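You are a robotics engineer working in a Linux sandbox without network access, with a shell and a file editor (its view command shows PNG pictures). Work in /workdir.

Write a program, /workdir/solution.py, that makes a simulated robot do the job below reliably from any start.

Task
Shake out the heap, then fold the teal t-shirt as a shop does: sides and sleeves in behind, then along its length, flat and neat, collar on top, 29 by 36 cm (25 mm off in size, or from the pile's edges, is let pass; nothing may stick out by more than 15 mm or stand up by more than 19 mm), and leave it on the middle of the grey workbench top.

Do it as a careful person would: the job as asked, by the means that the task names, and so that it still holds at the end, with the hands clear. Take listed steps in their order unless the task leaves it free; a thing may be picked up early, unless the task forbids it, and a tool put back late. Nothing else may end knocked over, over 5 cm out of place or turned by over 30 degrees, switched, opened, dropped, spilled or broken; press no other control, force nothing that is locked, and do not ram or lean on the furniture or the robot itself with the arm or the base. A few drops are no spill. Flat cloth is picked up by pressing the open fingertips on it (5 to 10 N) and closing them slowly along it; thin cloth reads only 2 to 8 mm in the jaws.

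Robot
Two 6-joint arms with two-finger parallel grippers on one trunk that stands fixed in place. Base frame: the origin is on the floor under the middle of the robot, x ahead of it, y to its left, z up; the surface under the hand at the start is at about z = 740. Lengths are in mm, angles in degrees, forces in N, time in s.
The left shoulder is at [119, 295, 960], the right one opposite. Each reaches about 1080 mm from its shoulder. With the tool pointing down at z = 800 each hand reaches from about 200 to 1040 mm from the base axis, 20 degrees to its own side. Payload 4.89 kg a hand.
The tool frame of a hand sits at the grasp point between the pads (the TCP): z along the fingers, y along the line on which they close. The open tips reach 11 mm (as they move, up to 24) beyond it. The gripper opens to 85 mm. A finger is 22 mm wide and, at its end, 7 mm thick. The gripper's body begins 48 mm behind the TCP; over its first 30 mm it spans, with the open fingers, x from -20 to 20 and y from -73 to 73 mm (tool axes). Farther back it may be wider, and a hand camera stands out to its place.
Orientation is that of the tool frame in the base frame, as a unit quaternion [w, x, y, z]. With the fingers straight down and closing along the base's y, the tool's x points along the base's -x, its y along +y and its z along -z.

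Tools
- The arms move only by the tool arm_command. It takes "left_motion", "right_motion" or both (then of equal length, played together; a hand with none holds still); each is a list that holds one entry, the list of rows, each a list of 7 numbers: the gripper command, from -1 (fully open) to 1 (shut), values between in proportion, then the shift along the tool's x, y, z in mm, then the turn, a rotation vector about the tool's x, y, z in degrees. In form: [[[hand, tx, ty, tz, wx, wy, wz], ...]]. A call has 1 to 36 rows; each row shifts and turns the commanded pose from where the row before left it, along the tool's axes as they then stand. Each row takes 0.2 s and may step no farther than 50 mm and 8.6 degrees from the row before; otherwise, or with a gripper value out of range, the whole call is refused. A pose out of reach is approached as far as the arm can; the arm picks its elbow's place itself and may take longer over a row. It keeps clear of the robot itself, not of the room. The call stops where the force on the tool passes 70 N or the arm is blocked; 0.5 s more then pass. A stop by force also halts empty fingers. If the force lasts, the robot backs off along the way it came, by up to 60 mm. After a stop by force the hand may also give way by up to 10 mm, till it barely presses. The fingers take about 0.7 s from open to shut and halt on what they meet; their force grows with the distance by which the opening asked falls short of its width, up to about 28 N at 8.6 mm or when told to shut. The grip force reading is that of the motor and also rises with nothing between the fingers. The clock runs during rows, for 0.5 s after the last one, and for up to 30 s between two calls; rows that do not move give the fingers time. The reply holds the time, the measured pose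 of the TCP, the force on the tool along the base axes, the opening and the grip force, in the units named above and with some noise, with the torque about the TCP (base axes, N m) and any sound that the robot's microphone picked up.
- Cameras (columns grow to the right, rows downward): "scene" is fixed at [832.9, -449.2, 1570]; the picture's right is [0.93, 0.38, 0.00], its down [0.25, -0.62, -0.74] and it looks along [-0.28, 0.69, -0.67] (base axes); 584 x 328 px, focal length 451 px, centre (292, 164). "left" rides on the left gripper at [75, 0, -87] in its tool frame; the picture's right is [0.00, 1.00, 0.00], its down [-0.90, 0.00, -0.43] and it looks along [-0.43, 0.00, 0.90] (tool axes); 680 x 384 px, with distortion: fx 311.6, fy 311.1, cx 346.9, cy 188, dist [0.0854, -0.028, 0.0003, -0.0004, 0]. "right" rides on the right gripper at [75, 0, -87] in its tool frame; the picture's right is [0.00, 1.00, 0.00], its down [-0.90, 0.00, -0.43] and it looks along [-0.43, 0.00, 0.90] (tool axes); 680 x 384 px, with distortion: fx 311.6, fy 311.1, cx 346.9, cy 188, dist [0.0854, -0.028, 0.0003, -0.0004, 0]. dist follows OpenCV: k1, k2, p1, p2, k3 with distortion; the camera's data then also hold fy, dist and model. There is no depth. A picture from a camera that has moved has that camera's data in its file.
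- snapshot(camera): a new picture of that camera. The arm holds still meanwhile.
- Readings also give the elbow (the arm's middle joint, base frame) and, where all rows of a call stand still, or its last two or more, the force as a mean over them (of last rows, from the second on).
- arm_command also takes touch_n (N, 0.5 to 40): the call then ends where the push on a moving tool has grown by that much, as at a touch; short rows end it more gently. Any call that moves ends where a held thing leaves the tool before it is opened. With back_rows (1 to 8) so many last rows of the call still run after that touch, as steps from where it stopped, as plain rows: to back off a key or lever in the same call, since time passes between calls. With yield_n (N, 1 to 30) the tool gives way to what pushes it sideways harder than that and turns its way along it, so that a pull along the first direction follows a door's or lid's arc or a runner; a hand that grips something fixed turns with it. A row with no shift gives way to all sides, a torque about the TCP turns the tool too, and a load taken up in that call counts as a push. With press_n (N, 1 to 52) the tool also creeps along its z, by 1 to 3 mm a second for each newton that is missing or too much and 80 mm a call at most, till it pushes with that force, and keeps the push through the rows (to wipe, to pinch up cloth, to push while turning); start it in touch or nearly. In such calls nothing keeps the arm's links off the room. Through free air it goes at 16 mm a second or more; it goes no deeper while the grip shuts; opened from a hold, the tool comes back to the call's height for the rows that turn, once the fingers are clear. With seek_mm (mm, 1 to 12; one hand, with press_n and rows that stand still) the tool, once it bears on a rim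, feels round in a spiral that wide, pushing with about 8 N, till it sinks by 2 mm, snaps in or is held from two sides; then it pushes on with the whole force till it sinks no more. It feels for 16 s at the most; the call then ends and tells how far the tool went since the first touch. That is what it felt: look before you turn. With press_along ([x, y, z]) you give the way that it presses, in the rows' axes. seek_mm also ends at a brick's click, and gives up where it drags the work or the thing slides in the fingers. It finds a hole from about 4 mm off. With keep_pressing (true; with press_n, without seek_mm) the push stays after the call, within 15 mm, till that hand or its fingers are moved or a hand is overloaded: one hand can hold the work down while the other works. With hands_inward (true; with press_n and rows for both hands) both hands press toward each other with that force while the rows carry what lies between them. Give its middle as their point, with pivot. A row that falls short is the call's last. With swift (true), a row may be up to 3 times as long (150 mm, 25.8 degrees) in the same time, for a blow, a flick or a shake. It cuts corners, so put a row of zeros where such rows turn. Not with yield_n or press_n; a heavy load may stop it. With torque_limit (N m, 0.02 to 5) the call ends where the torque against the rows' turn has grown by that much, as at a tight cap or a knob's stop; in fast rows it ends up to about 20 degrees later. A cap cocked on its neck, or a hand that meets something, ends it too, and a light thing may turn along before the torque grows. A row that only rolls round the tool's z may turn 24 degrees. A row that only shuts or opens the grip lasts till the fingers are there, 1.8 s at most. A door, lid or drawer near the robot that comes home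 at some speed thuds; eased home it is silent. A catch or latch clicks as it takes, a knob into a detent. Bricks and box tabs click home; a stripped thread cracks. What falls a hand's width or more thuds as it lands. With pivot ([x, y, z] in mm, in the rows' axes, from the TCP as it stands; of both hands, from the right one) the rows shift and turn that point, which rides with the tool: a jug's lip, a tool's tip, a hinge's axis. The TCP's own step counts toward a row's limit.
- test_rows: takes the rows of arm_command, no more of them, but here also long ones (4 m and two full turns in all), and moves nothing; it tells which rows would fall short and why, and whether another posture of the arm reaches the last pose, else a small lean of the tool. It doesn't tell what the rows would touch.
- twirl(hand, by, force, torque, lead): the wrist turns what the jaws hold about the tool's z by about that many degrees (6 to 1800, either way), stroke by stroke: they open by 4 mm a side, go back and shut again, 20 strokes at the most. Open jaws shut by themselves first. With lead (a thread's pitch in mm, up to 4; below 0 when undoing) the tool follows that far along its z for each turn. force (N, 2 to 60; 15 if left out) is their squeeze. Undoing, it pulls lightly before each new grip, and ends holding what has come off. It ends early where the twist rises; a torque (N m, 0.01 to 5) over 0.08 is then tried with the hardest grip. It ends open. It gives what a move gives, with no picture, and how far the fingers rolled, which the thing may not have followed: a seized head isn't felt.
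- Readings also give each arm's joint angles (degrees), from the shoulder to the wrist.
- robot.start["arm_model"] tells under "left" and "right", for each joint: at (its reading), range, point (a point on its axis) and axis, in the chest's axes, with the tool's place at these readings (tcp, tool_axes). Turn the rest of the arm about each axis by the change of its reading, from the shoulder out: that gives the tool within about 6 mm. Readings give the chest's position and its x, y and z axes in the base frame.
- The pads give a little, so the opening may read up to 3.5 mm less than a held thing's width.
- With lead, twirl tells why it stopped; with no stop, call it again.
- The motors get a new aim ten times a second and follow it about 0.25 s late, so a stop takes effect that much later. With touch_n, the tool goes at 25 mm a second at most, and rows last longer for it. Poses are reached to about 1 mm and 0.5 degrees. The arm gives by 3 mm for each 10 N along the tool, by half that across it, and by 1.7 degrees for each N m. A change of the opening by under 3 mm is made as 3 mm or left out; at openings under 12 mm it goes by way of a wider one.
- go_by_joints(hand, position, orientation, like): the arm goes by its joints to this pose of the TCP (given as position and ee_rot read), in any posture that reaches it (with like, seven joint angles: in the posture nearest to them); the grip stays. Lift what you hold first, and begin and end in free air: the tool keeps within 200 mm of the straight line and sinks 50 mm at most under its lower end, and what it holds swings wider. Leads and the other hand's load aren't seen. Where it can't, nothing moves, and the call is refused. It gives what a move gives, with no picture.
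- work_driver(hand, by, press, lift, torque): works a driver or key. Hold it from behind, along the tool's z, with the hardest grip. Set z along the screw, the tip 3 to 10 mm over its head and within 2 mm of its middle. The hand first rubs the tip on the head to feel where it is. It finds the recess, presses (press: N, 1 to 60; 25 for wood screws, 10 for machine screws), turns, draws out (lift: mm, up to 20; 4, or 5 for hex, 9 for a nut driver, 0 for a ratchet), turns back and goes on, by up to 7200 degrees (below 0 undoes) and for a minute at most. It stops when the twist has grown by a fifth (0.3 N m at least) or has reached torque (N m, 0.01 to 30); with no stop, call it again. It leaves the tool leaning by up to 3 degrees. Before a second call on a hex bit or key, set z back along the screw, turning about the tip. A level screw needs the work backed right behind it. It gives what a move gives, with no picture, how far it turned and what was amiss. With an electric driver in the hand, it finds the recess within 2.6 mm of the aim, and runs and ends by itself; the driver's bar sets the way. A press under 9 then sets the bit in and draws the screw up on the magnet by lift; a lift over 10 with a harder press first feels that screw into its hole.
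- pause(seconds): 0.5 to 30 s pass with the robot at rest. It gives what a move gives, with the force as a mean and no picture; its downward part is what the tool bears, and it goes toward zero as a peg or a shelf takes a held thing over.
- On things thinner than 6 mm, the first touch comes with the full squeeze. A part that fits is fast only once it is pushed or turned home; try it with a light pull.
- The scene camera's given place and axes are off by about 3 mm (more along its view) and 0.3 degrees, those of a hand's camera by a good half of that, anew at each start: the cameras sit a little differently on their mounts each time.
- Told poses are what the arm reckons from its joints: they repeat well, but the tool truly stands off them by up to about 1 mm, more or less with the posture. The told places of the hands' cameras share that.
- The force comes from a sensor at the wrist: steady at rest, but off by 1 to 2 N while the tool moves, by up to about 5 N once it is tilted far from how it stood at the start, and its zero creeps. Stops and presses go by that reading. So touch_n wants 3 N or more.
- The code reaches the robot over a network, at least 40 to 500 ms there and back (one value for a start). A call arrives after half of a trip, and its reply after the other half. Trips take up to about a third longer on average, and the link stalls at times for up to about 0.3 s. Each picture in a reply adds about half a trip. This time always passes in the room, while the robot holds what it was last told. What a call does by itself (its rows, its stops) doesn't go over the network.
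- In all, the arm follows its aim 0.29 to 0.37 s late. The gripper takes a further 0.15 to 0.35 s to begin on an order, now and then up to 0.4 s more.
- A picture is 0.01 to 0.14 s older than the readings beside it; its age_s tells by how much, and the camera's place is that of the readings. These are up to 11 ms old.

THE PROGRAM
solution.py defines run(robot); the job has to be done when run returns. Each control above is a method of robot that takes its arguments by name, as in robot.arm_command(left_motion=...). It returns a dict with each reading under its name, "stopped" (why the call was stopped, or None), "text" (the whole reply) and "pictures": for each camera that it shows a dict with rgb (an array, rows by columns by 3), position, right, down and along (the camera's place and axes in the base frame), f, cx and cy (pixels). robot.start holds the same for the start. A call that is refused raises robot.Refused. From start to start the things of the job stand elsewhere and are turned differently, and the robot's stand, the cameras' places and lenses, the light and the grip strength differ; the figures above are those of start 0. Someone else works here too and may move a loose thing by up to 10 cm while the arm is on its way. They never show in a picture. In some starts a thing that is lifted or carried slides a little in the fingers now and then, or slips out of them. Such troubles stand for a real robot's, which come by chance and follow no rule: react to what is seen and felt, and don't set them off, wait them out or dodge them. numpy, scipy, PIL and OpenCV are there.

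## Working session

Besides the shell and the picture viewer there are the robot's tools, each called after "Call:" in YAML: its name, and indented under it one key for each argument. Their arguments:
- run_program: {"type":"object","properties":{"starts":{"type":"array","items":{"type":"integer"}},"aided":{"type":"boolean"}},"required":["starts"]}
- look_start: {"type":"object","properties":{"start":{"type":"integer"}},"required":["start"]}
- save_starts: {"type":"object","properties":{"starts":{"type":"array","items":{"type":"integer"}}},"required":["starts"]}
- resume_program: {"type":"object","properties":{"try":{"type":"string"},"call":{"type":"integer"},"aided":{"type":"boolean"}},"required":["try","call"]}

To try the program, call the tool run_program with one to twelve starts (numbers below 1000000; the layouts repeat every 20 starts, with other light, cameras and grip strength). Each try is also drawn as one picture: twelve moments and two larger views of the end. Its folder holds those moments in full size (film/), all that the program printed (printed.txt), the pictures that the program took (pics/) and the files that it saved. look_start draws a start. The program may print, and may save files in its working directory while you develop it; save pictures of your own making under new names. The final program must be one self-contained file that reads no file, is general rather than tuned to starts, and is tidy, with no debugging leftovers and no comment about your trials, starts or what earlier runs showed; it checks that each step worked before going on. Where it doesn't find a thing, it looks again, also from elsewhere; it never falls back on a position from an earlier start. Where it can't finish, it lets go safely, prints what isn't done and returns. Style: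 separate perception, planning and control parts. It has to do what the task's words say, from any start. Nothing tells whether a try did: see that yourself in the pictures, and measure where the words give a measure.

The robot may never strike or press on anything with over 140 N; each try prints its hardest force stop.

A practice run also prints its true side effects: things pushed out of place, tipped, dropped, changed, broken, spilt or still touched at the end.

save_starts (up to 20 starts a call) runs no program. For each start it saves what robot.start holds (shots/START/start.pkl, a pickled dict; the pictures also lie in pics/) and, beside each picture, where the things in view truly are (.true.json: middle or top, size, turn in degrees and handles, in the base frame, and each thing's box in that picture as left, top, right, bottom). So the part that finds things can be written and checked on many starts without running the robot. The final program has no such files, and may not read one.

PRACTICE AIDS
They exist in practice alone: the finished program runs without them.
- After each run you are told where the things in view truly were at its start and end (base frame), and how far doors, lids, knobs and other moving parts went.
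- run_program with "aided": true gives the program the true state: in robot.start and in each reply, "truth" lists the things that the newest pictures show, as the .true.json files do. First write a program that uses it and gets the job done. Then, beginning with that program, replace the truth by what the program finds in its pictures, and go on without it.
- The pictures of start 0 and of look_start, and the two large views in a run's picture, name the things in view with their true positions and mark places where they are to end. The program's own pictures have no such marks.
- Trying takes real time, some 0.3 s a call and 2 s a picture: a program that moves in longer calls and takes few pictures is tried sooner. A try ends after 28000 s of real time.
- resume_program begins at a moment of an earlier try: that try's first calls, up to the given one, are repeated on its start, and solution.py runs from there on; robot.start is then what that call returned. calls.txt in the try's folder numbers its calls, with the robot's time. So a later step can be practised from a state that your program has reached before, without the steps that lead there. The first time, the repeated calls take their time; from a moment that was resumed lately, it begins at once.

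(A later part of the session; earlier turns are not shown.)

Call:
run_program:
  starts: [100,101,102,104,110,111,112,114,116,117,118,119]

```text
start 100: the program ran to its end; ended at 201 s after 89 calls; force stops 0; side effects: none; picture: runs/035_start100/film.png
truly, at the start (base frame, mm): teal t-shirt middle [591.0, 276.0, 786.0], its own corners (two of the hem, then the upper outer ends) [[493.0, 319.0, 742.0], [525.0, 300.0, 741.0], [495.0, 237.0, 770.0], [496.0, 250.0, 744.0]], the middle of its top edge [650.0, 255.0, 819.0], 12% lying open; washing basket middle [801.0, -118.0, 775.0], turned -173.0 degrees
truly, at the end (base frame, mm): middle of the grey workbench top top [605.0, 260.0, 740.0], turned -90.0 degrees; teal t-shirt middle [632.0, 248.0, 753.0], its own corners (two of the hem, then the upper outer ends) [[486.0, 204.0, 744.0], [501.0, 309.0, 749.0], [550.0, 286.0, 746.0], [528.0, 247.0, 750.0]], the middle of its top edge [454.0, 237.0, 742.0], 29% lying open
Shaking the shirt out
Laying the shirt out by one side
Folding the first side in behind
Folding the second side in behind
Folding along the length
The pile measures 294 (at most 300) by 356 mm
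The shirt lies folded on the bench top.

start 101: the program ran to its end; ended at 179 s after 87 calls; force stops 0; side effects: none; picture: runs/035_start101/film.png
truly, at the start (base frame, mm): teal t-shirt middle [589.0, 285.0, 781.0], its own corners (two of the hem, then the upper outer ends) [[494.0, 272.0, 749.0], [597.0, 307.0, 741.0], [503.0, 178.0, 748.0], [514.0, 349.0, 741.0]], the middle of its top edge [695.0, 250.0, 744.0], 12% lying open; washing basket middle [735.0, -160.0, 775.0], turned 178.0 degrees
truly, at the end (base frame, mm): middle of the grey workbench top top [605.0, 260.0, 740.0], turned -90.0 degrees; teal t-shirt middle [634.0, 255.0, 755.0], its own corners (two of the hem, then the upper outer ends) [[486.0, 176.0, 749.0], [534.0, 296.0, 745.0], [550.0, 257.0, 746.0], [563.0, 227.0, 748.0]], the middle of its top edge [456.0, 255.0, 742.0], 29% lying open
Shaking the shirt out
Laying the shirt out by one side
Folding the first side in behind
Folding the second side in behind
Folding along the length
The pile measures 291 (at most 298) by 361 mm
The shirt lies folded on the bench top.

start 102: the program ran to its end; ended at 1089 s after 504 calls; force stops 1, the hardest at 70 N; side effects: none; picture: runs/035_start102/film.png
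truly, at the start (base frame, mm): teal t-shirt middle [651.0, 105.0, 781.0], its own corners (two of the hem, then the upper outer ends) [[746.0, 117.0, 749.0], [643.0, 83.0, 741.0], [738.0, 212.0, 748.0], [726.0, 40.0, 741.0]], the middle of its top edge [545.0, 139.0, 744.0], 12% lying open; washing basket middle [647.0, -302.0, 775.0], turned 173.0 degrees
truly, at the end (base frame, mm): middle of the grey workbench top top [655.0, 110.0, 740.0], turned -90.0 degrees; teal t-shirt middle [556.0, 253.0, 746.0], its own corners (two of the hem, then the upper outer ends) [[639.0, 612.0, 743.0], [359.0, 596.0, 742.0], [277.0, 60.0, 722.0], [529.0, 98.0, 746.0]], the middle of its top edge [628.0, 11.0, 756.0], 68% lying open
Shaking the shirt out
Spreading the shirt by two tips
Laying the shirt out by one side
Spreading the shirt by two tips
Folding the first side in behind
Shaking the shirt out
Laying the shirt out by one side
Laying the shirt out by one side
Folding the first side in behind
Folding the second side in behind
Folding along the length
That did not work: the sides folded in are not fast in the fingers
Shaking the shirt out
Laying the shirt out by one side
Folding the first side in behind
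Folding the first side in behind
Folding the second side in behind
Folding along the length
The pile measures 296 (at most 322) by 353 mm
The pile is not right in its width
Shaking the shirt out
Spreading the shirt by two tips
That did not work: stopped in row 3 (right hand): the force on the tool passed its limit at 70 N (the readings are from after the stop); the commanded pose is now the measured one
Spreading the shirt by two tips
Laying the shirt out by one side
Folding the first side in behind
Folding the first side in behind
Spreading the shirt by two tips
Shaking the shirt out
Spreading the shirt by two tips
Laying the shirt out by one side
Laying the shirt out by one side
Laying the shirt out by one side
Folding the first side in behind
Not done: the shirt is not folded

start 104: the program ran to its end; ended at 732 s after 314 calls; force stops 0; side effects: none; picture: runs/035_start104/film.png
truly, at the start (base frame, mm): teal t-shirt middle [792.0, 276.0, 786.0], its own corners (two of the hem, then the upper outer ends) [[694.0, 318.0, 742.0], [725.0, 300.0, 741.0], [695.0, 237.0, 770.0], [696.0, 250.0, 744.0]], the middle of its top edge [850.0, 255.0, 819.0], 12% lying open; washing basket middle [851.0, -168.0, 775.0], turned -159.0 degrees
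truly, at the end (base frame, mm): middle of the grey workbench top top [805.0, 260.0, 740.0], turned -90.0 degrees; teal t-shirt middle [776.0, 190.0, 756.0], its own corners (two of the hem, then the upper outer ends) [[663.0, 120.0, 745.0], [643.0, 271.0, 743.0], [693.0, 172.0, 759.0], [700.0, 186.0, 745.0]], the middle of its top edge [594.0, 181.0, 745.0], 29% lying open
Shaking the shirt out
Spreading the shirt by two tips
Spreading the shirt by two tips
Folding the first side in behind
Folding the first side in behind
Laying the shirt out by one side
Folding the first side in behind
Laying the shirt out by one side
Folding the first side in behind
Folding the second side in behind
Folding along the length
The pile measures 276 (at most 284) by 354 mm
The pile is not right in its flatness
Shaking the shirt out
Laying the shirt out by one side
Folding the first side in behind
Laying the shirt out by one side
Folding the first side in behind
Laying the shirt out by one side
Folding the first side in behind
Folding the second side in behind
Folding along the length
The pile measures 292 (at most 296) by 356 mm
The shirt lies folded on the bench top.

start 110: the program ran to its end; ended at 316 s after 120 calls; force stops 0; side effects: none; picture: runs/035_start110/film.png
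truly, at the start (base frame, mm): teal t-shirt middle [739.0, 185.0, 781.0], its own corners (two of the hem, then the upper outer ends) [[644.0, 172.0, 749.0], [747.0, 207.0, 741.0], [653.0, 77.0, 748.0], [664.0, 249.0, 741.0]], the middle of its top edge [845.0, 150.0, 744.0], 12% lying open; washing basket middle [898.0, -246.0, 775.0], turned 177.0 degrees
truly, at the end (base frame, mm): middle of the grey workbench top top [755.0, 160.0, 740.0], turned -90.0 degrees; teal t-shirt middle [725.0, 233.0, 754.0], its own corners (two of the hem, then the upper outer ends) [[586.0, 145.0, 753.0], [581.0, 305.0, 745.0], [631.0, 220.0, 747.0], [652.0, 252.0, 745.0]], the middle of its top edge [546.0, 235.0, 742.0], 29% lying open
Shaking the shirt out
Laying the shirt out by one side
Laying the shirt out by one side
Laying the shirt out by one side
Folding the first side in behind
Folding the second side in behind
Folding along the length
The pile measures 292 (at most 300) by 356 mm
The shirt lies folded on the bench top.

start 111: the program ran to its end; ended at 570 s after 267 calls; force stops 0; side effects: none; picture: runs/035_start111/film.png
truly, at the start (base frame, mm): teal t-shirt middle [749.0, 213.0, 786.0], its own corners (two of the hem, then the upper outer ends) [[847.0, 171.0, 742.0], [815.0, 189.0, 741.0], [845.0, 253.0, 770.0], [844.0, 239.0, 744.0]], the middle of its top edge [691.0, 235.0, 819.0], 12% lying open
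truly, at the end (base frame, mm): middle of the grey workbench top top [755.0, 210.0, 740.0], turned -90.0 degrees; teal t-shirt middle [682.0, 156.0, 756.0], its own corners (two of the hem, then the upper outer ends) [[826.0, 221.0, 744.0], [803.0, 102.0, 756.0], [761.0, 134.0, 752.0], [774.0, 120.0, 770.0]], the middle of its top edge [855.0, 180.0, 742.0], 27% lying open
Shaking the shirt out
Spreading the shirt by two tips
Spreading the shirt by two tips
Laying the shirt out by one side
Laying the shirt out by one side
Folding the first side in behind
Folding the first side in behind
Folding the second side in behind
Folding along the length
The pile measures 298 (at most 328) by 350 mm
The pile is not right in its flatness and its width
Shaking the shirt out
Spreading the shirt by two tips
Spreading the shirt by two tips
Folding the first side in behind
Folding the first side in behind
Folding the first side in behind
Folding the second side in behind
Folding along the length
The pile measures 278 (at most 288) by 352 mm
The shirt lies folded on the bench top.

start 112: the program ran to its end; ended at 318 s after 148 calls; force stops 0; side effects: none; picture: runs/035_start112/film.png
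truly, at the start (base frame, mm): teal t-shirt middle [749.0, 314.0, 786.0], its own corners (two of the hem, then the upper outer ends) [[847.0, 271.0, 742.0], [815.0, 290.0, 741.0], [845.0, 353.0, 770.0], [844.0, 340.0, 744.0]], the middle of its top edge [690.0, 335.0, 819.0], 12% lying open; washing basket middle [758.0, -110.0, 775.0], turned 176.0 degrees
truly, at the end (base frame, mm): middle of the grey workbench top top [755.0, 310.0, 740.0], turned -90.0 degrees; teal t-shirt middle [718.0, 247.0, 754.0], its own corners (two of the hem, then the upper outer ends) [[576.0, 194.0, 750.0], [588.0, 324.0, 762.0], [659.0, 260.0, 745.0], [629.0, 252.0, 759.0]], the middle of its top edge [537.0, 242.0, 742.0], 29% lying open
Shaking the shirt out
Folding the first side in behind
Folding the second side in behind
Folding along the length
The pile measures 264 (at most 284) by 348 mm
The pile is not right in its width
Shaking the shirt out
Laying the shirt out by one side
Folding the first side in behind
Folding the second side in behind
Folding along the length
The pile measures 280 (at most 289) by 357 mm
The shirt lies folded on the bench top.

start 114: the program ran to its end; ended at 256 s after 115 calls; force stops 0; side effects: none; picture: runs/035_start114/film.png
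truly, at the start (base frame, mm): teal t-shirt middle [742.0, 326.0, 786.0], its own corners (two of the hem, then the upper outer ends) [[644.0, 368.0, 742.0], [675.0, 350.0, 741.0], [645.0, 287.0, 770.0], [646.0, 300.0, 744.0]], the middle of its top edge [800.0, 305.0, 819.0], 12% lying open; washing basket middle [722.0, -97.0, 775.0], turned 160.0 degrees
truly, at the end (base frame, mm): middle of the grey workbench top top [755.0, 310.0, 740.0], turned -90.0 degrees; teal t-shirt middle [718.0, 250.0, 753.0], its own corners (two of the hem, then the upper outer ends) [[573.0, 181.0, 745.0], [577.0, 303.0, 750.0], [628.0, 237.0, 757.0], [655.0, 259.0, 748.0]], the middle of its top edge [540.0, 256.0, 742.0], 28% lying open
Shaking the shirt out
Spreading the shirt by two tips
Laying the shirt out by one side
Laying the shirt out by one side
Folding the first side in behind
Folding the second side in behind
Folding along the length
The pile measures 280 (at most 290) by 356 mm
The shirt lies folded on the bench top.

start 116: the program ran to its end; ended at 1191 s after 470 calls; force stops 0; side effects: none; picture: runs/035_start116/film.png
truly, at the start (base frame, mm): teal t-shirt middle [692.0, 276.0, 786.0], its own corners (two of the hem, then the upper outer ends) [[594.0, 318.0, 742.0], [625.0, 300.0, 741.0], [595.0, 237.0, 770.0], [596.0, 250.0, 744.0]], the middle of its top edge [750.0, 255.0, 819.0], 12% lying open; washing basket middle [707.0, -123.0, 775.0], turned 161.0 degrees
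truly, at the end (base frame, mm): middle of the grey workbench top top [705.0, 260.0, 740.0], turned -90.0 degrees; teal t-shirt middle [654.0, 333.0, 753.0], its own corners (two of the hem, then the upper outer ends) [[734.0, 177.0, 745.0], [595.0, 193.0, 747.0], [675.0, 226.0, 745.0], [624.0, 272.0, 745.0]], the middle of its top edge [675.0, 156.0, 742.0], 29% lying open
Shaking the shirt out
Laying the shirt out by one side
Folding the first side in behind
Folding the second side in behind
Folding along the length
The pile measures 298 (at most 314) by 345 mm
The pile is not right in its flatness
Shaking the shirt out
Shaking the shirt out
Spreading the shirt by two tips
Shaking the shirt out
Laying the shirt out by one side
Folding the first side in behind
Spreading the shirt by two tips
Laying the shirt out by one side
Shaking the shirt out
Spreading the shirt by two tips
Laying the shirt out by one side
Folding the first side in behind
Folding the first side in behind
Shaking the shirt out
Laying the shirt out by one side
Shaking the shirt out
Laying the shirt out by one side
Folding the first side in behind
Folding the second side in behind
Folding along the length
The pile measures 292 (at most 308) by 362 mm
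The shirt lies folded on the bench top.

start 117: the program ran to its end; ended at 208 s after 91 calls; force stops 0; side effects: none; picture: runs/035_start117/film.png
truly, at the start (base frame, mm): teal t-shirt middle [751.0, 255.0, 781.0], its own corners (two of the hem, then the upper outer ends) [[846.0, 267.0, 749.0], [743.0, 232.0, 741.0], [838.0, 362.0, 748.0], [827.0, 190.0, 741.0]], the middle of its top edge [645.0, 289.0, 744.0], 12% lying open
truly, at the end (base frame, mm): middle of the grey workbench top top [755.0, 260.0, 740.0], turned -90.0 degrees; teal t-shirt middle [727.0, 194.0, 753.0], its own corners (two of the hem, then the upper outer ends) [[594.0, 70.0, 742.0], [567.0, 244.0, 744.0], [649.0, 155.0, 750.0], [670.0, 136.0, 748.0]], the middle of its top edge [550.0, 195.0, 742.0], 29% lying open
Shaking the shirt out
Laying the shirt out by one side
Folding the first side in behind
Folding the second side in behind
Folding along the length
The pile measures 288 (at most 292) by 358 mm
The shirt lies folded on the bench top.

start 118: the program ran to its end; ended at 192 s after 87 calls; force stops 0; side effects: none; picture: runs/035_start118/film.png
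truly, at the start (base frame, mm): teal t-shirt middle [649.0, 213.0, 786.0], its own corners (two of the hem, then the upper outer ends) [[747.0, 171.0, 742.0], [715.0, 189.0, 741.0], [745.0, 253.0, 770.0], [744.0, 239.0, 744.0]], the middle of its top edge [591.0, 235.0, 819.0], 12% lying open; washing basket middle [636.0, -240.0, 775.0], turned -172.0 degrees
truly, at the end (base frame, mm): middle of the grey workbench top top [655.0, 210.0, 740.0], turned -90.0 degrees; teal t-shirt middle [639.0, 229.0, 755.0], its own corners (two of the hem, then the upper outer ends) [[690.0, 98.0, 748.0], [587.0, 100.0, 754.0], [635.0, 159.0, 746.0], [602.0, 139.0, 767.0]], the middle of its top edge [666.0, 65.0, 742.0], 28% lying open
Shaking the shirt out
Folding the first side in behind
Folding the first side in behind
Folding the second side in behind
Folding along the length
The pile measures 280 (at most 288) by 350 mm
The shirt lies folded on the bench top.

start 119: the program ran to its end; ended at 239 s after 92 calls; force stops 0; side effects: none; picture: runs/035_start119/film.png
truly, at the start (base frame, mm): teal t-shirt middle [640.0, 335.0, 781.0], its own corners (two of the hem, then the upper outer ends) [[544.0, 322.0, 749.0], [647.0, 357.0, 741.0], [553.0, 228.0, 748.0], [564.0, 399.0, 741.0]], the middle of its top edge [745.0, 300.0, 744.0], 12% lying open; washing basket middle [707.0, -155.0, 775.0], turned -172.0 degrees
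truly, at the end (base frame, mm): middle of the grey workbench top top [655.0, 310.0, 740.0], turned -90.0 degrees; teal t-shirt middle [649.0, 253.0, 754.0], its own corners (two of the hem, then the upper outer ends) [[481.0, 182.0, 747.0], [498.0, 322.0, 747.0], [557.0, 259.0, 747.0], [588.0, 242.0, 745.0]], the middle of its top edge [479.0, 248.0, 743.0], 29% lying open
Shaking the shirt out
Laying the shirt out by one side
Folding the first side in behind
Folding the second side in behind
Folding along the length
The pile measures 290 (at most 304) by 351 mm
The shirt lies folded on the bench top.
```

```bash
cd /workdir; ls runs/035_start102; ls runs/035_start102/pics | head -20;  ls runs/035_start102/pics | wc -l; head -30 runs/035_start102/calls.txt; ls runs/035_start102/film; cat dev/raw.py | head -30; cat dev/hmap.py | head -40
```

```text
calls.txt
film
film.png
pics
printed.txt
solution.py
000_left.json
000_left.png
000_right.json
000_right.png
000_scene.json
000_scene.png
002_left.json
002_left.png
003_right.json
003_right.png
004_scene.json
004_scene.png
010_right.json
010_right.png
015_right.json
015_right.png
021_right.json
021_right.png
023_right.json
023_right.png
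344
1 3.0 s arm_command
2 3.2 s snapshot
3 3.4 s snapshot
4 3.6 s snapshot
5 7.1 s arm_command
6 8.3 s arm_command
7 11.7 s arm_command
8 16.6 s arm_command
9 16.8 s snapshot
10 20.8 s arm_command
11 24.5 s arm_command
12 24.6 s snapshot
13 28.0 s arm_command
14 32.8 s arm_command
15 37.8 s arm_command
16 38.0 s snapshot
17 42.2 s arm_command
18 42.3 s snapshot
19 45.1 s arm_command
20 46.3 s arm_command
21 49.9 s arm_command
22 51.7 s arm_command
23 54.1 s arm_command
24 55.8 s arm_command
25 61.7 s arm_command
26 65.2 s arm_command
27 67.1 s arm_command
28 67.3 s snapshot
29 67.5 s snapshot
30 68.8 s arm_command
00_0s.png
01_52s.png
02_104s.png
03_203s.png
04_307s.png
05_426s.png
06_538s.png
07_601s.png
08_682s.png
09_861s.png
10_1000s.png
11_1089s.png
"""raw.py out cols scale files... : raw snapshot pictures"""
import sys,pickle,os; from mont import mont
fs=sys.argv[4:]
mont([pickle.load(open(f,'rb'))['pic']['rgb'][...,::-1].copy() for f in fs],int(sys.argv[2]),sys.argv[1],float(sys.argv[3]),[f.split('/')[-2].replace('start','')+' '+os.path.basename(f)[:-4] for f in fs])
"""hmap.py out files... (groups separated by ,) : plane sweep height map of the pile"""
from load import *
def heights(vs,c,half=230,cell=1.5,zs=np.arange(738,800,1.5),win=13):
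    ax=np.arange(half,-half,-cell); G=np.stack(np.meshgrid(c[0]+ax,c[1]+ax,indexing='ij'),-1)
    gray=[np.log(v.rgb.mean(-1)+5) for v in vs]; cost=[]; col=[]
    for z in zs:
        P=np.dstack([G,np.full(G.shape[:2],z)]); F=[];W=[]
        for v,g in zip(vs,gray):
            px=v.project(P); f=cv2.remap(g,px,None,cv2.INTER_CUBIC); f=cv2.GaussianBlur(f,(0,0),1.0)-cv2.GaussianBlur(f,(0,0),6)
            F.append(f/np.sqrt(cv2.GaussianBlur(f*f,(0,0),win/2)+2e-5)); W.append(cv2.remap(v.free.astype(np.float32),px,None,cv2.INTER_LINEAR))
        s=sum(F[i]*F[j]*W[i]*W[j] for i in range(len(F)) for j in range(i)); n=sum(W[i]*W[j] for i in range(len(F)) for j in range(i))
        cost.append(cv2.GaussianBlur(s,(0,0),win/2)/(cv2.GaussianBlur(n,(0,0),win/2)+0.1))
    cost=ndimage.gaussian_filter1d(np.array(cost),1,axis=0); H=zs[cost.argmax(0)]
    P=np.dstack([G,ndimage.median_filter(H,9)]); px=vs[0].project(P)
    return G,H,cost.max(0),cv2.remap(vs[0].rgb,px,None,cv2.INTER_LINEAR),cv2.remap(vs[0].tealness().astype(np.float32),px,None,cv2.INTER_LINEAR)>0.5
if __name__=='__main__':
    ims=[]
    for g in ' '.join(sys.argv[2:]).split(','):
        vs=[load(f) for f in g.split()]; sh=vs[0].shirt; G,H,q,rgb,m=heights(vs,sh['centre'])
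        im=cv2.applyColorMap(np.clip((H-740)*255/50,0,255).astype(np.uint8),cv2.COLORMAP_JET); im[~m]=0; im[q<0.25]//=3
        print(sh['top_z'],np.percentile(H[m&(q>0.25)]-740,[5,25,50,75,95,99]))
        ims+=[np.clip(rgb[...,::-1]*1.4,0,255).astype(np.uint8),im]
    mont(ims[::2]+ims[1::2],len(ims)//2,sys.argv[1],1.5)
```

View /workdir/runs/035_start102/film.png

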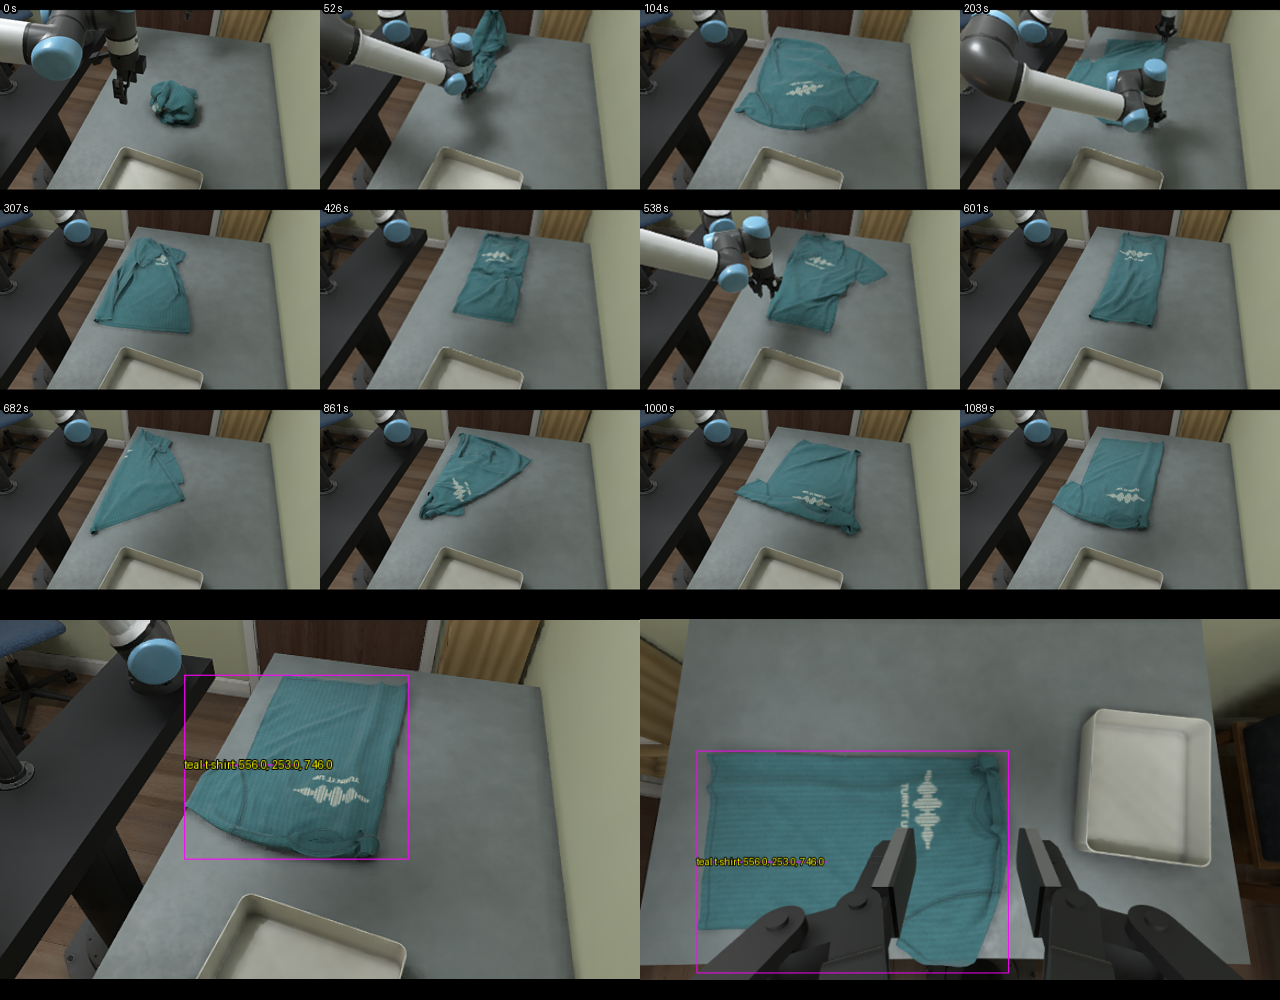

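```bash
cd /workdir; ls; ls runs | tail -30; ls runs/035_start100 runs/035_start100/film; ls runs/035_start100/pics | tail -12; wc solution.py; cmp solution.py dev/sol_035.py && echo same
```

```text
dev
pics
runs
shots
solution.py
start0
029_start37
029_start40
030_start40
031_start40
032_start40
033_start40
034_start41
034_start42
034_start43
034_start45
034_start46
034_start47
034_start48
034_start49
034_start50
034_start52
034_start53
034_start55
035_start100
035_start101
035_start102
035_start104
035_start110
035_start111
035_start112
035_start114
035_start116
035_start117
035_start118
035_start119
runs/035_start100:
calls.txt
film
film.png
pics
printed.txt
solution.py

runs/035_start100/film:
00_0s.png
01_18s.png
02_32s.png
03_53s.png
04_72s.png
05_87s.png
06_101s.png
07_121s.png
08_140s.png
09_162s.png
10_183s.png
11_201s.png
095_scene.json
095_scene.png
107_left.json
107_left.png
108_right.json
108_right.png
110_left.json
110_left.png
111_right.json
111_right.png
112_scene.json
112_scene.png
 1508  9561 78835 solution.py
same
```

View /workdir/runs/035_start100/film.png

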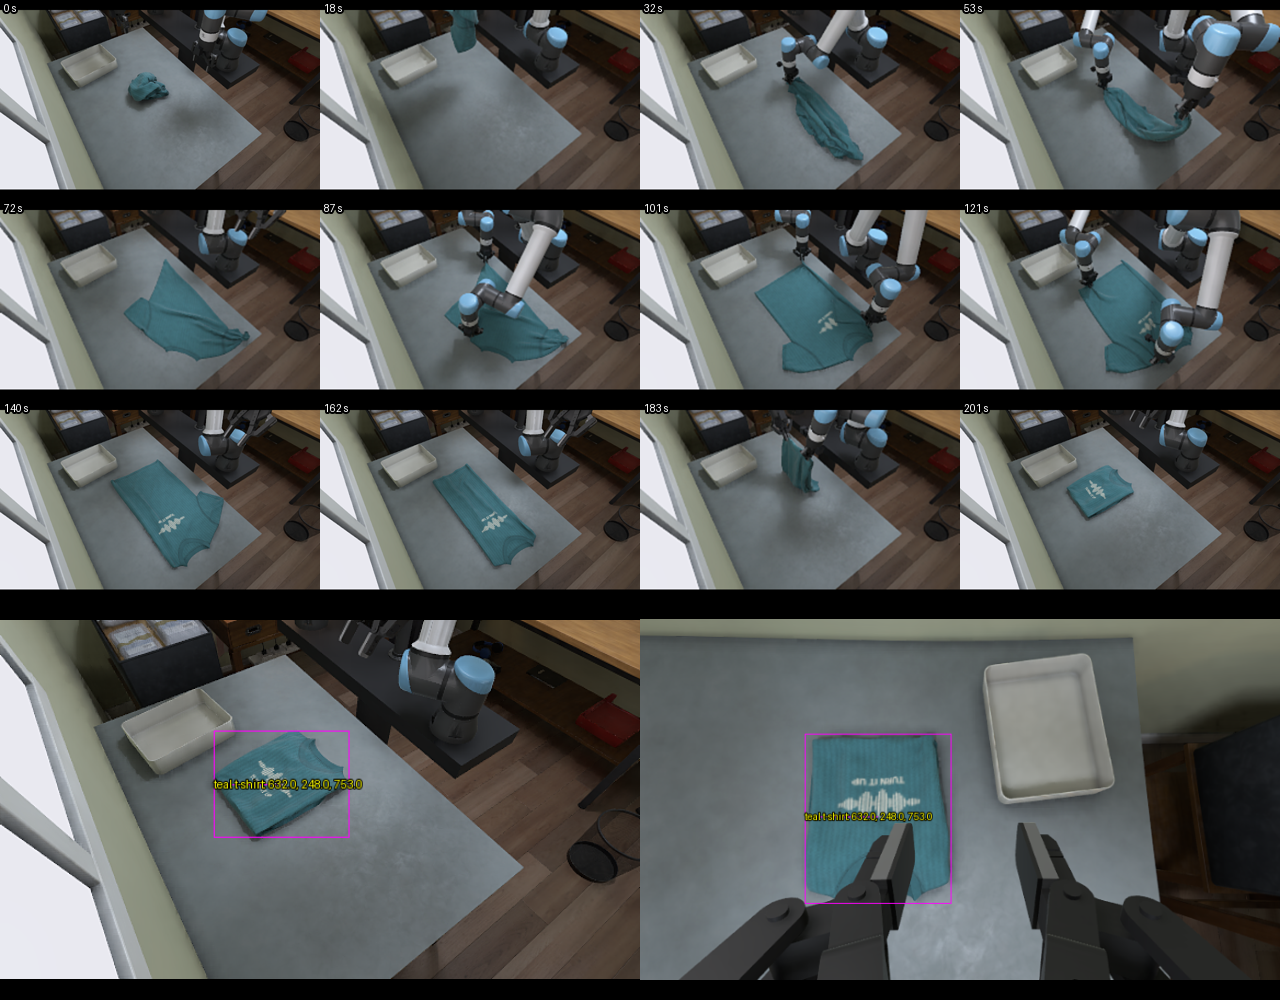

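```bash
cd /workdir; for s in 100 101 102 104 110 111 112 114 116 117 118 119; do echo == $s; tail -5 runs/035_start$s/printed.txt; ls runs/035_start$s/pics | grep png | tail -6 | tr '\n' ' '; echo; done; cat dev/hmap.py; ls dev dev/parts
```

```text
== 100
Folding the first side in behind
Folding the second side in behind
Folding along the length
The pile measures 294 (at most 300) by 356 mm
The shirt lies folded on the bench top.
095_scene.png 107_left.png 108_right.png 110_left.png 111_right.png 112_scene.png 
== 101
Folding the first side in behind
Folding the second side in behind
Folding along the length
The pile measures 291 (at most 298) by 361 mm
The shirt lies folded on the bench top.
091_scene.png 103_left.png 104_right.png 106_left.png 107_right.png 108_scene.png 
== 102
Laying the shirt out by one side
Laying the shirt out by one side
Laying the shirt out by one side
Folding the first side in behind
Not done: the shirt is not folded
530_scene.png 539_left.png 540_right.png 542_left.png 543_right.png 544_scene.png 
== 104
Folding the first side in behind
Folding the second side in behind
Folding along the length
The pile measures 292 (at most 296) by 356 mm
The shirt lies folded on the bench top.
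340_scene.png 349_left.png 350_right.png 353_left.png 354_right.png 355_scene.png 
== 110
Folding the first side in behind
Folding the second side in behind
Folding along the length
The pile measures 292 (at most 300) by 356 mm
The shirt lies folded on the bench top.
131_scene.png 142_left.png 143_right.png 145_left.png 146_right.png 147_scene.png 
== 111
Folding the first side in behind
Folding the second side in behind
Folding along the length
The pile measures 278 (at most 288) by 352 mm
The shirt lies folded on the bench top.
287_scene.png 297_left.png 298_right.png 300_left.png 301_right.png 302_scene.png 
== 112
Folding the first side in behind
Folding the second side in behind
Folding along the length
The pile measures 280 (at most 289) by 357 mm
The shirt lies folded on the bench top.
160_scene.png 171_left.png 172_right.png 175_left.png 176_right.png 177_scene.png 
== 114
Folding the first side in behind
Folding the second side in behind
Folding along the length
The pile measures 280 (at most 290) by 356 mm
The shirt lies folded on the bench top.
127_scene.png 137_left.png 138_right.png 140_left.png 141_right.png 142_scene.png 
== 116
Folding the first side in behind
Folding the second side in behind
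Folding along the length
The pile measures 292 (at most 308) by 362 mm
The shirt lies folded on the bench top.
501_scene.png 508_left.png 509_right.png 511_left.png 512_right.png 513_scene.png 
== 117
Folding the first side in behind
Folding the second side in behind
Folding along the length
The pile measures 288 (at most 292) by 358 mm
The shirt lies folded on the bench top.
097_scene.png 107_left.png 108_right.png 111_left.png 112_right.png 113_scene.png 
== 118
Folding the first side in behind
Folding the second side in behind
Folding along the length
The pile measures 280 (at most 288) by 350 mm
The shirt lies folded on the bench top.
093_scene.png 103_left.png 104_right.png 106_left.png 107_right.png 108_scene.png 
== 119
Folding the first side in behind
Folding the second side in behind
Folding along the length
The pile measures 290 (at most 304) by 351 mm
The shirt lies folded on the bench top.
100_scene.png 111_left.png 112_right.png 115_left.png 116_right.png 117_scene.png 
"""hmap.py out files... (groups separated by ,) : plane sweep height map of the pile"""
from load import *
def heights(vs,c,half=230,cell=1.5,zs=np.arange(738,800,1.5),win=13):
    ax=np.arange(half,-half,-cell); G=np.stack(np.meshgrid(c[0]+ax,c[1]+ax,indexing='ij'),-1)
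    gray=[np.log(v.rgb.mean(-1)+5) for v in vs]; cost=[]; col=[]
    for z in zs:
        P=np.dstack([G,np.full(G.shape[:2],z)]); F=[];W=[]
        for v,g in zip(vs,gray):
            px=v.project(P); f=cv2.remap(g,px,None,cv2.INTER_CUBIC); f=cv2.GaussianBlur(f,(0,0),1.0)-cv2.GaussianBlur(f,(0,0),6)
            F.append(f/np.sqrt(cv2.GaussianBlur(f*f,(0,0),win/2)+2e-5)); W.append(cv2.remap(v.free.astype(np.float32),px,None,cv2.INTER_LINEAR))
        s=sum(F[i]*F[j]*W[i]*W[j] for i in range(len(F)) for j in range(i)); n=sum(W[i]*W[j] for i in range(len(F)) for j in range(i))
        cost.append(cv2.GaussianBlur(s,(0,0),win/2)/(cv2.GaussianBlur(n,(0,0),win/2)+0.1))
    cost=ndimage.gaussian_filter1d(np.array(cost),1,axis=0); H=zs[cost.argmax(0)]
    P=np.dstack([G,ndimage.median_filter(H,9)]); px=vs[0].project(P)
    return G,H,cost.max(0),cv2.remap(vs[0].rgb,px,None,cv2.INTER_LINEAR),cv2.remap(vs[0].tealness().astype(np.float32),px,None,cv2.INTER_LINEAR)>0.5
if __name__=='__main__':
    ims=[]
    for g in ' '.join(sys.argv[2:]).split(','):
        vs=[load(f) for f in g.split()]; sh=vs[0].shirt; G,H,q,rgb,m=heights(vs,sh['centre'])
        im=cv2.applyColorMap(np.clip((H-740)*255/50,0,255).astype(np.uint8),cv2.COLORMAP_JET); im[~m]=0; im[q<0.25]//=3
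        print(sh['top_z'],np.percentile(H[m&(q>0.25)]-740,[5,25,50,75,95,99]))
        ims+=[np.clip(rgb[...,::-1]*1.4,0,255).astype(np.uint8),im]
    mont(ims[::2]+ims[1::2],len(ims)//2,sys.argv[1],1.5)
dev:
__pycache__
build.py
d1.py
d2.py
devlog.py
e1.py
e2.py
e3.py
e30.py
e31.py
e32.py
e33.py
e34.py
e35.py
e36.py
e37.py
e4.py
e5.py
ed.py
fake.py
fitshow.py
hmap.py
job.py
lib0.py
load.py
mont.py
parts
parts_027
parts_028
parts_034
parts_035
parts_old
pile.py
pile2.py
planshow.py
queue.txt
raw.py
res.sh
results.txt
show.py
side.py
sol.py
sol_007.py
sol_011.py
sol_035.py
t1.py
t10.py
t11.py
t12.py
t13.py
t14.py
t15.py
t16.py
t2.py
t20.py
t21.py
t22.py
t23.py
t24.py
t25.py
t3.py
t30.py
t31.py
t32.py
t33.py
t34.py
t35.py
t4.py
t5.py
t6.py
t7.py
t8.py
t9.py
x1.py
x2.py
x3.py
x3_body.py

dev/parts:
a_geometry.py
b_view.py
c_bench.py
d_tips.py
e_shirt.py
f_strip.py
k_poses.py
l_plan.py
m_control.py
n_handler.py
p_job.py
```

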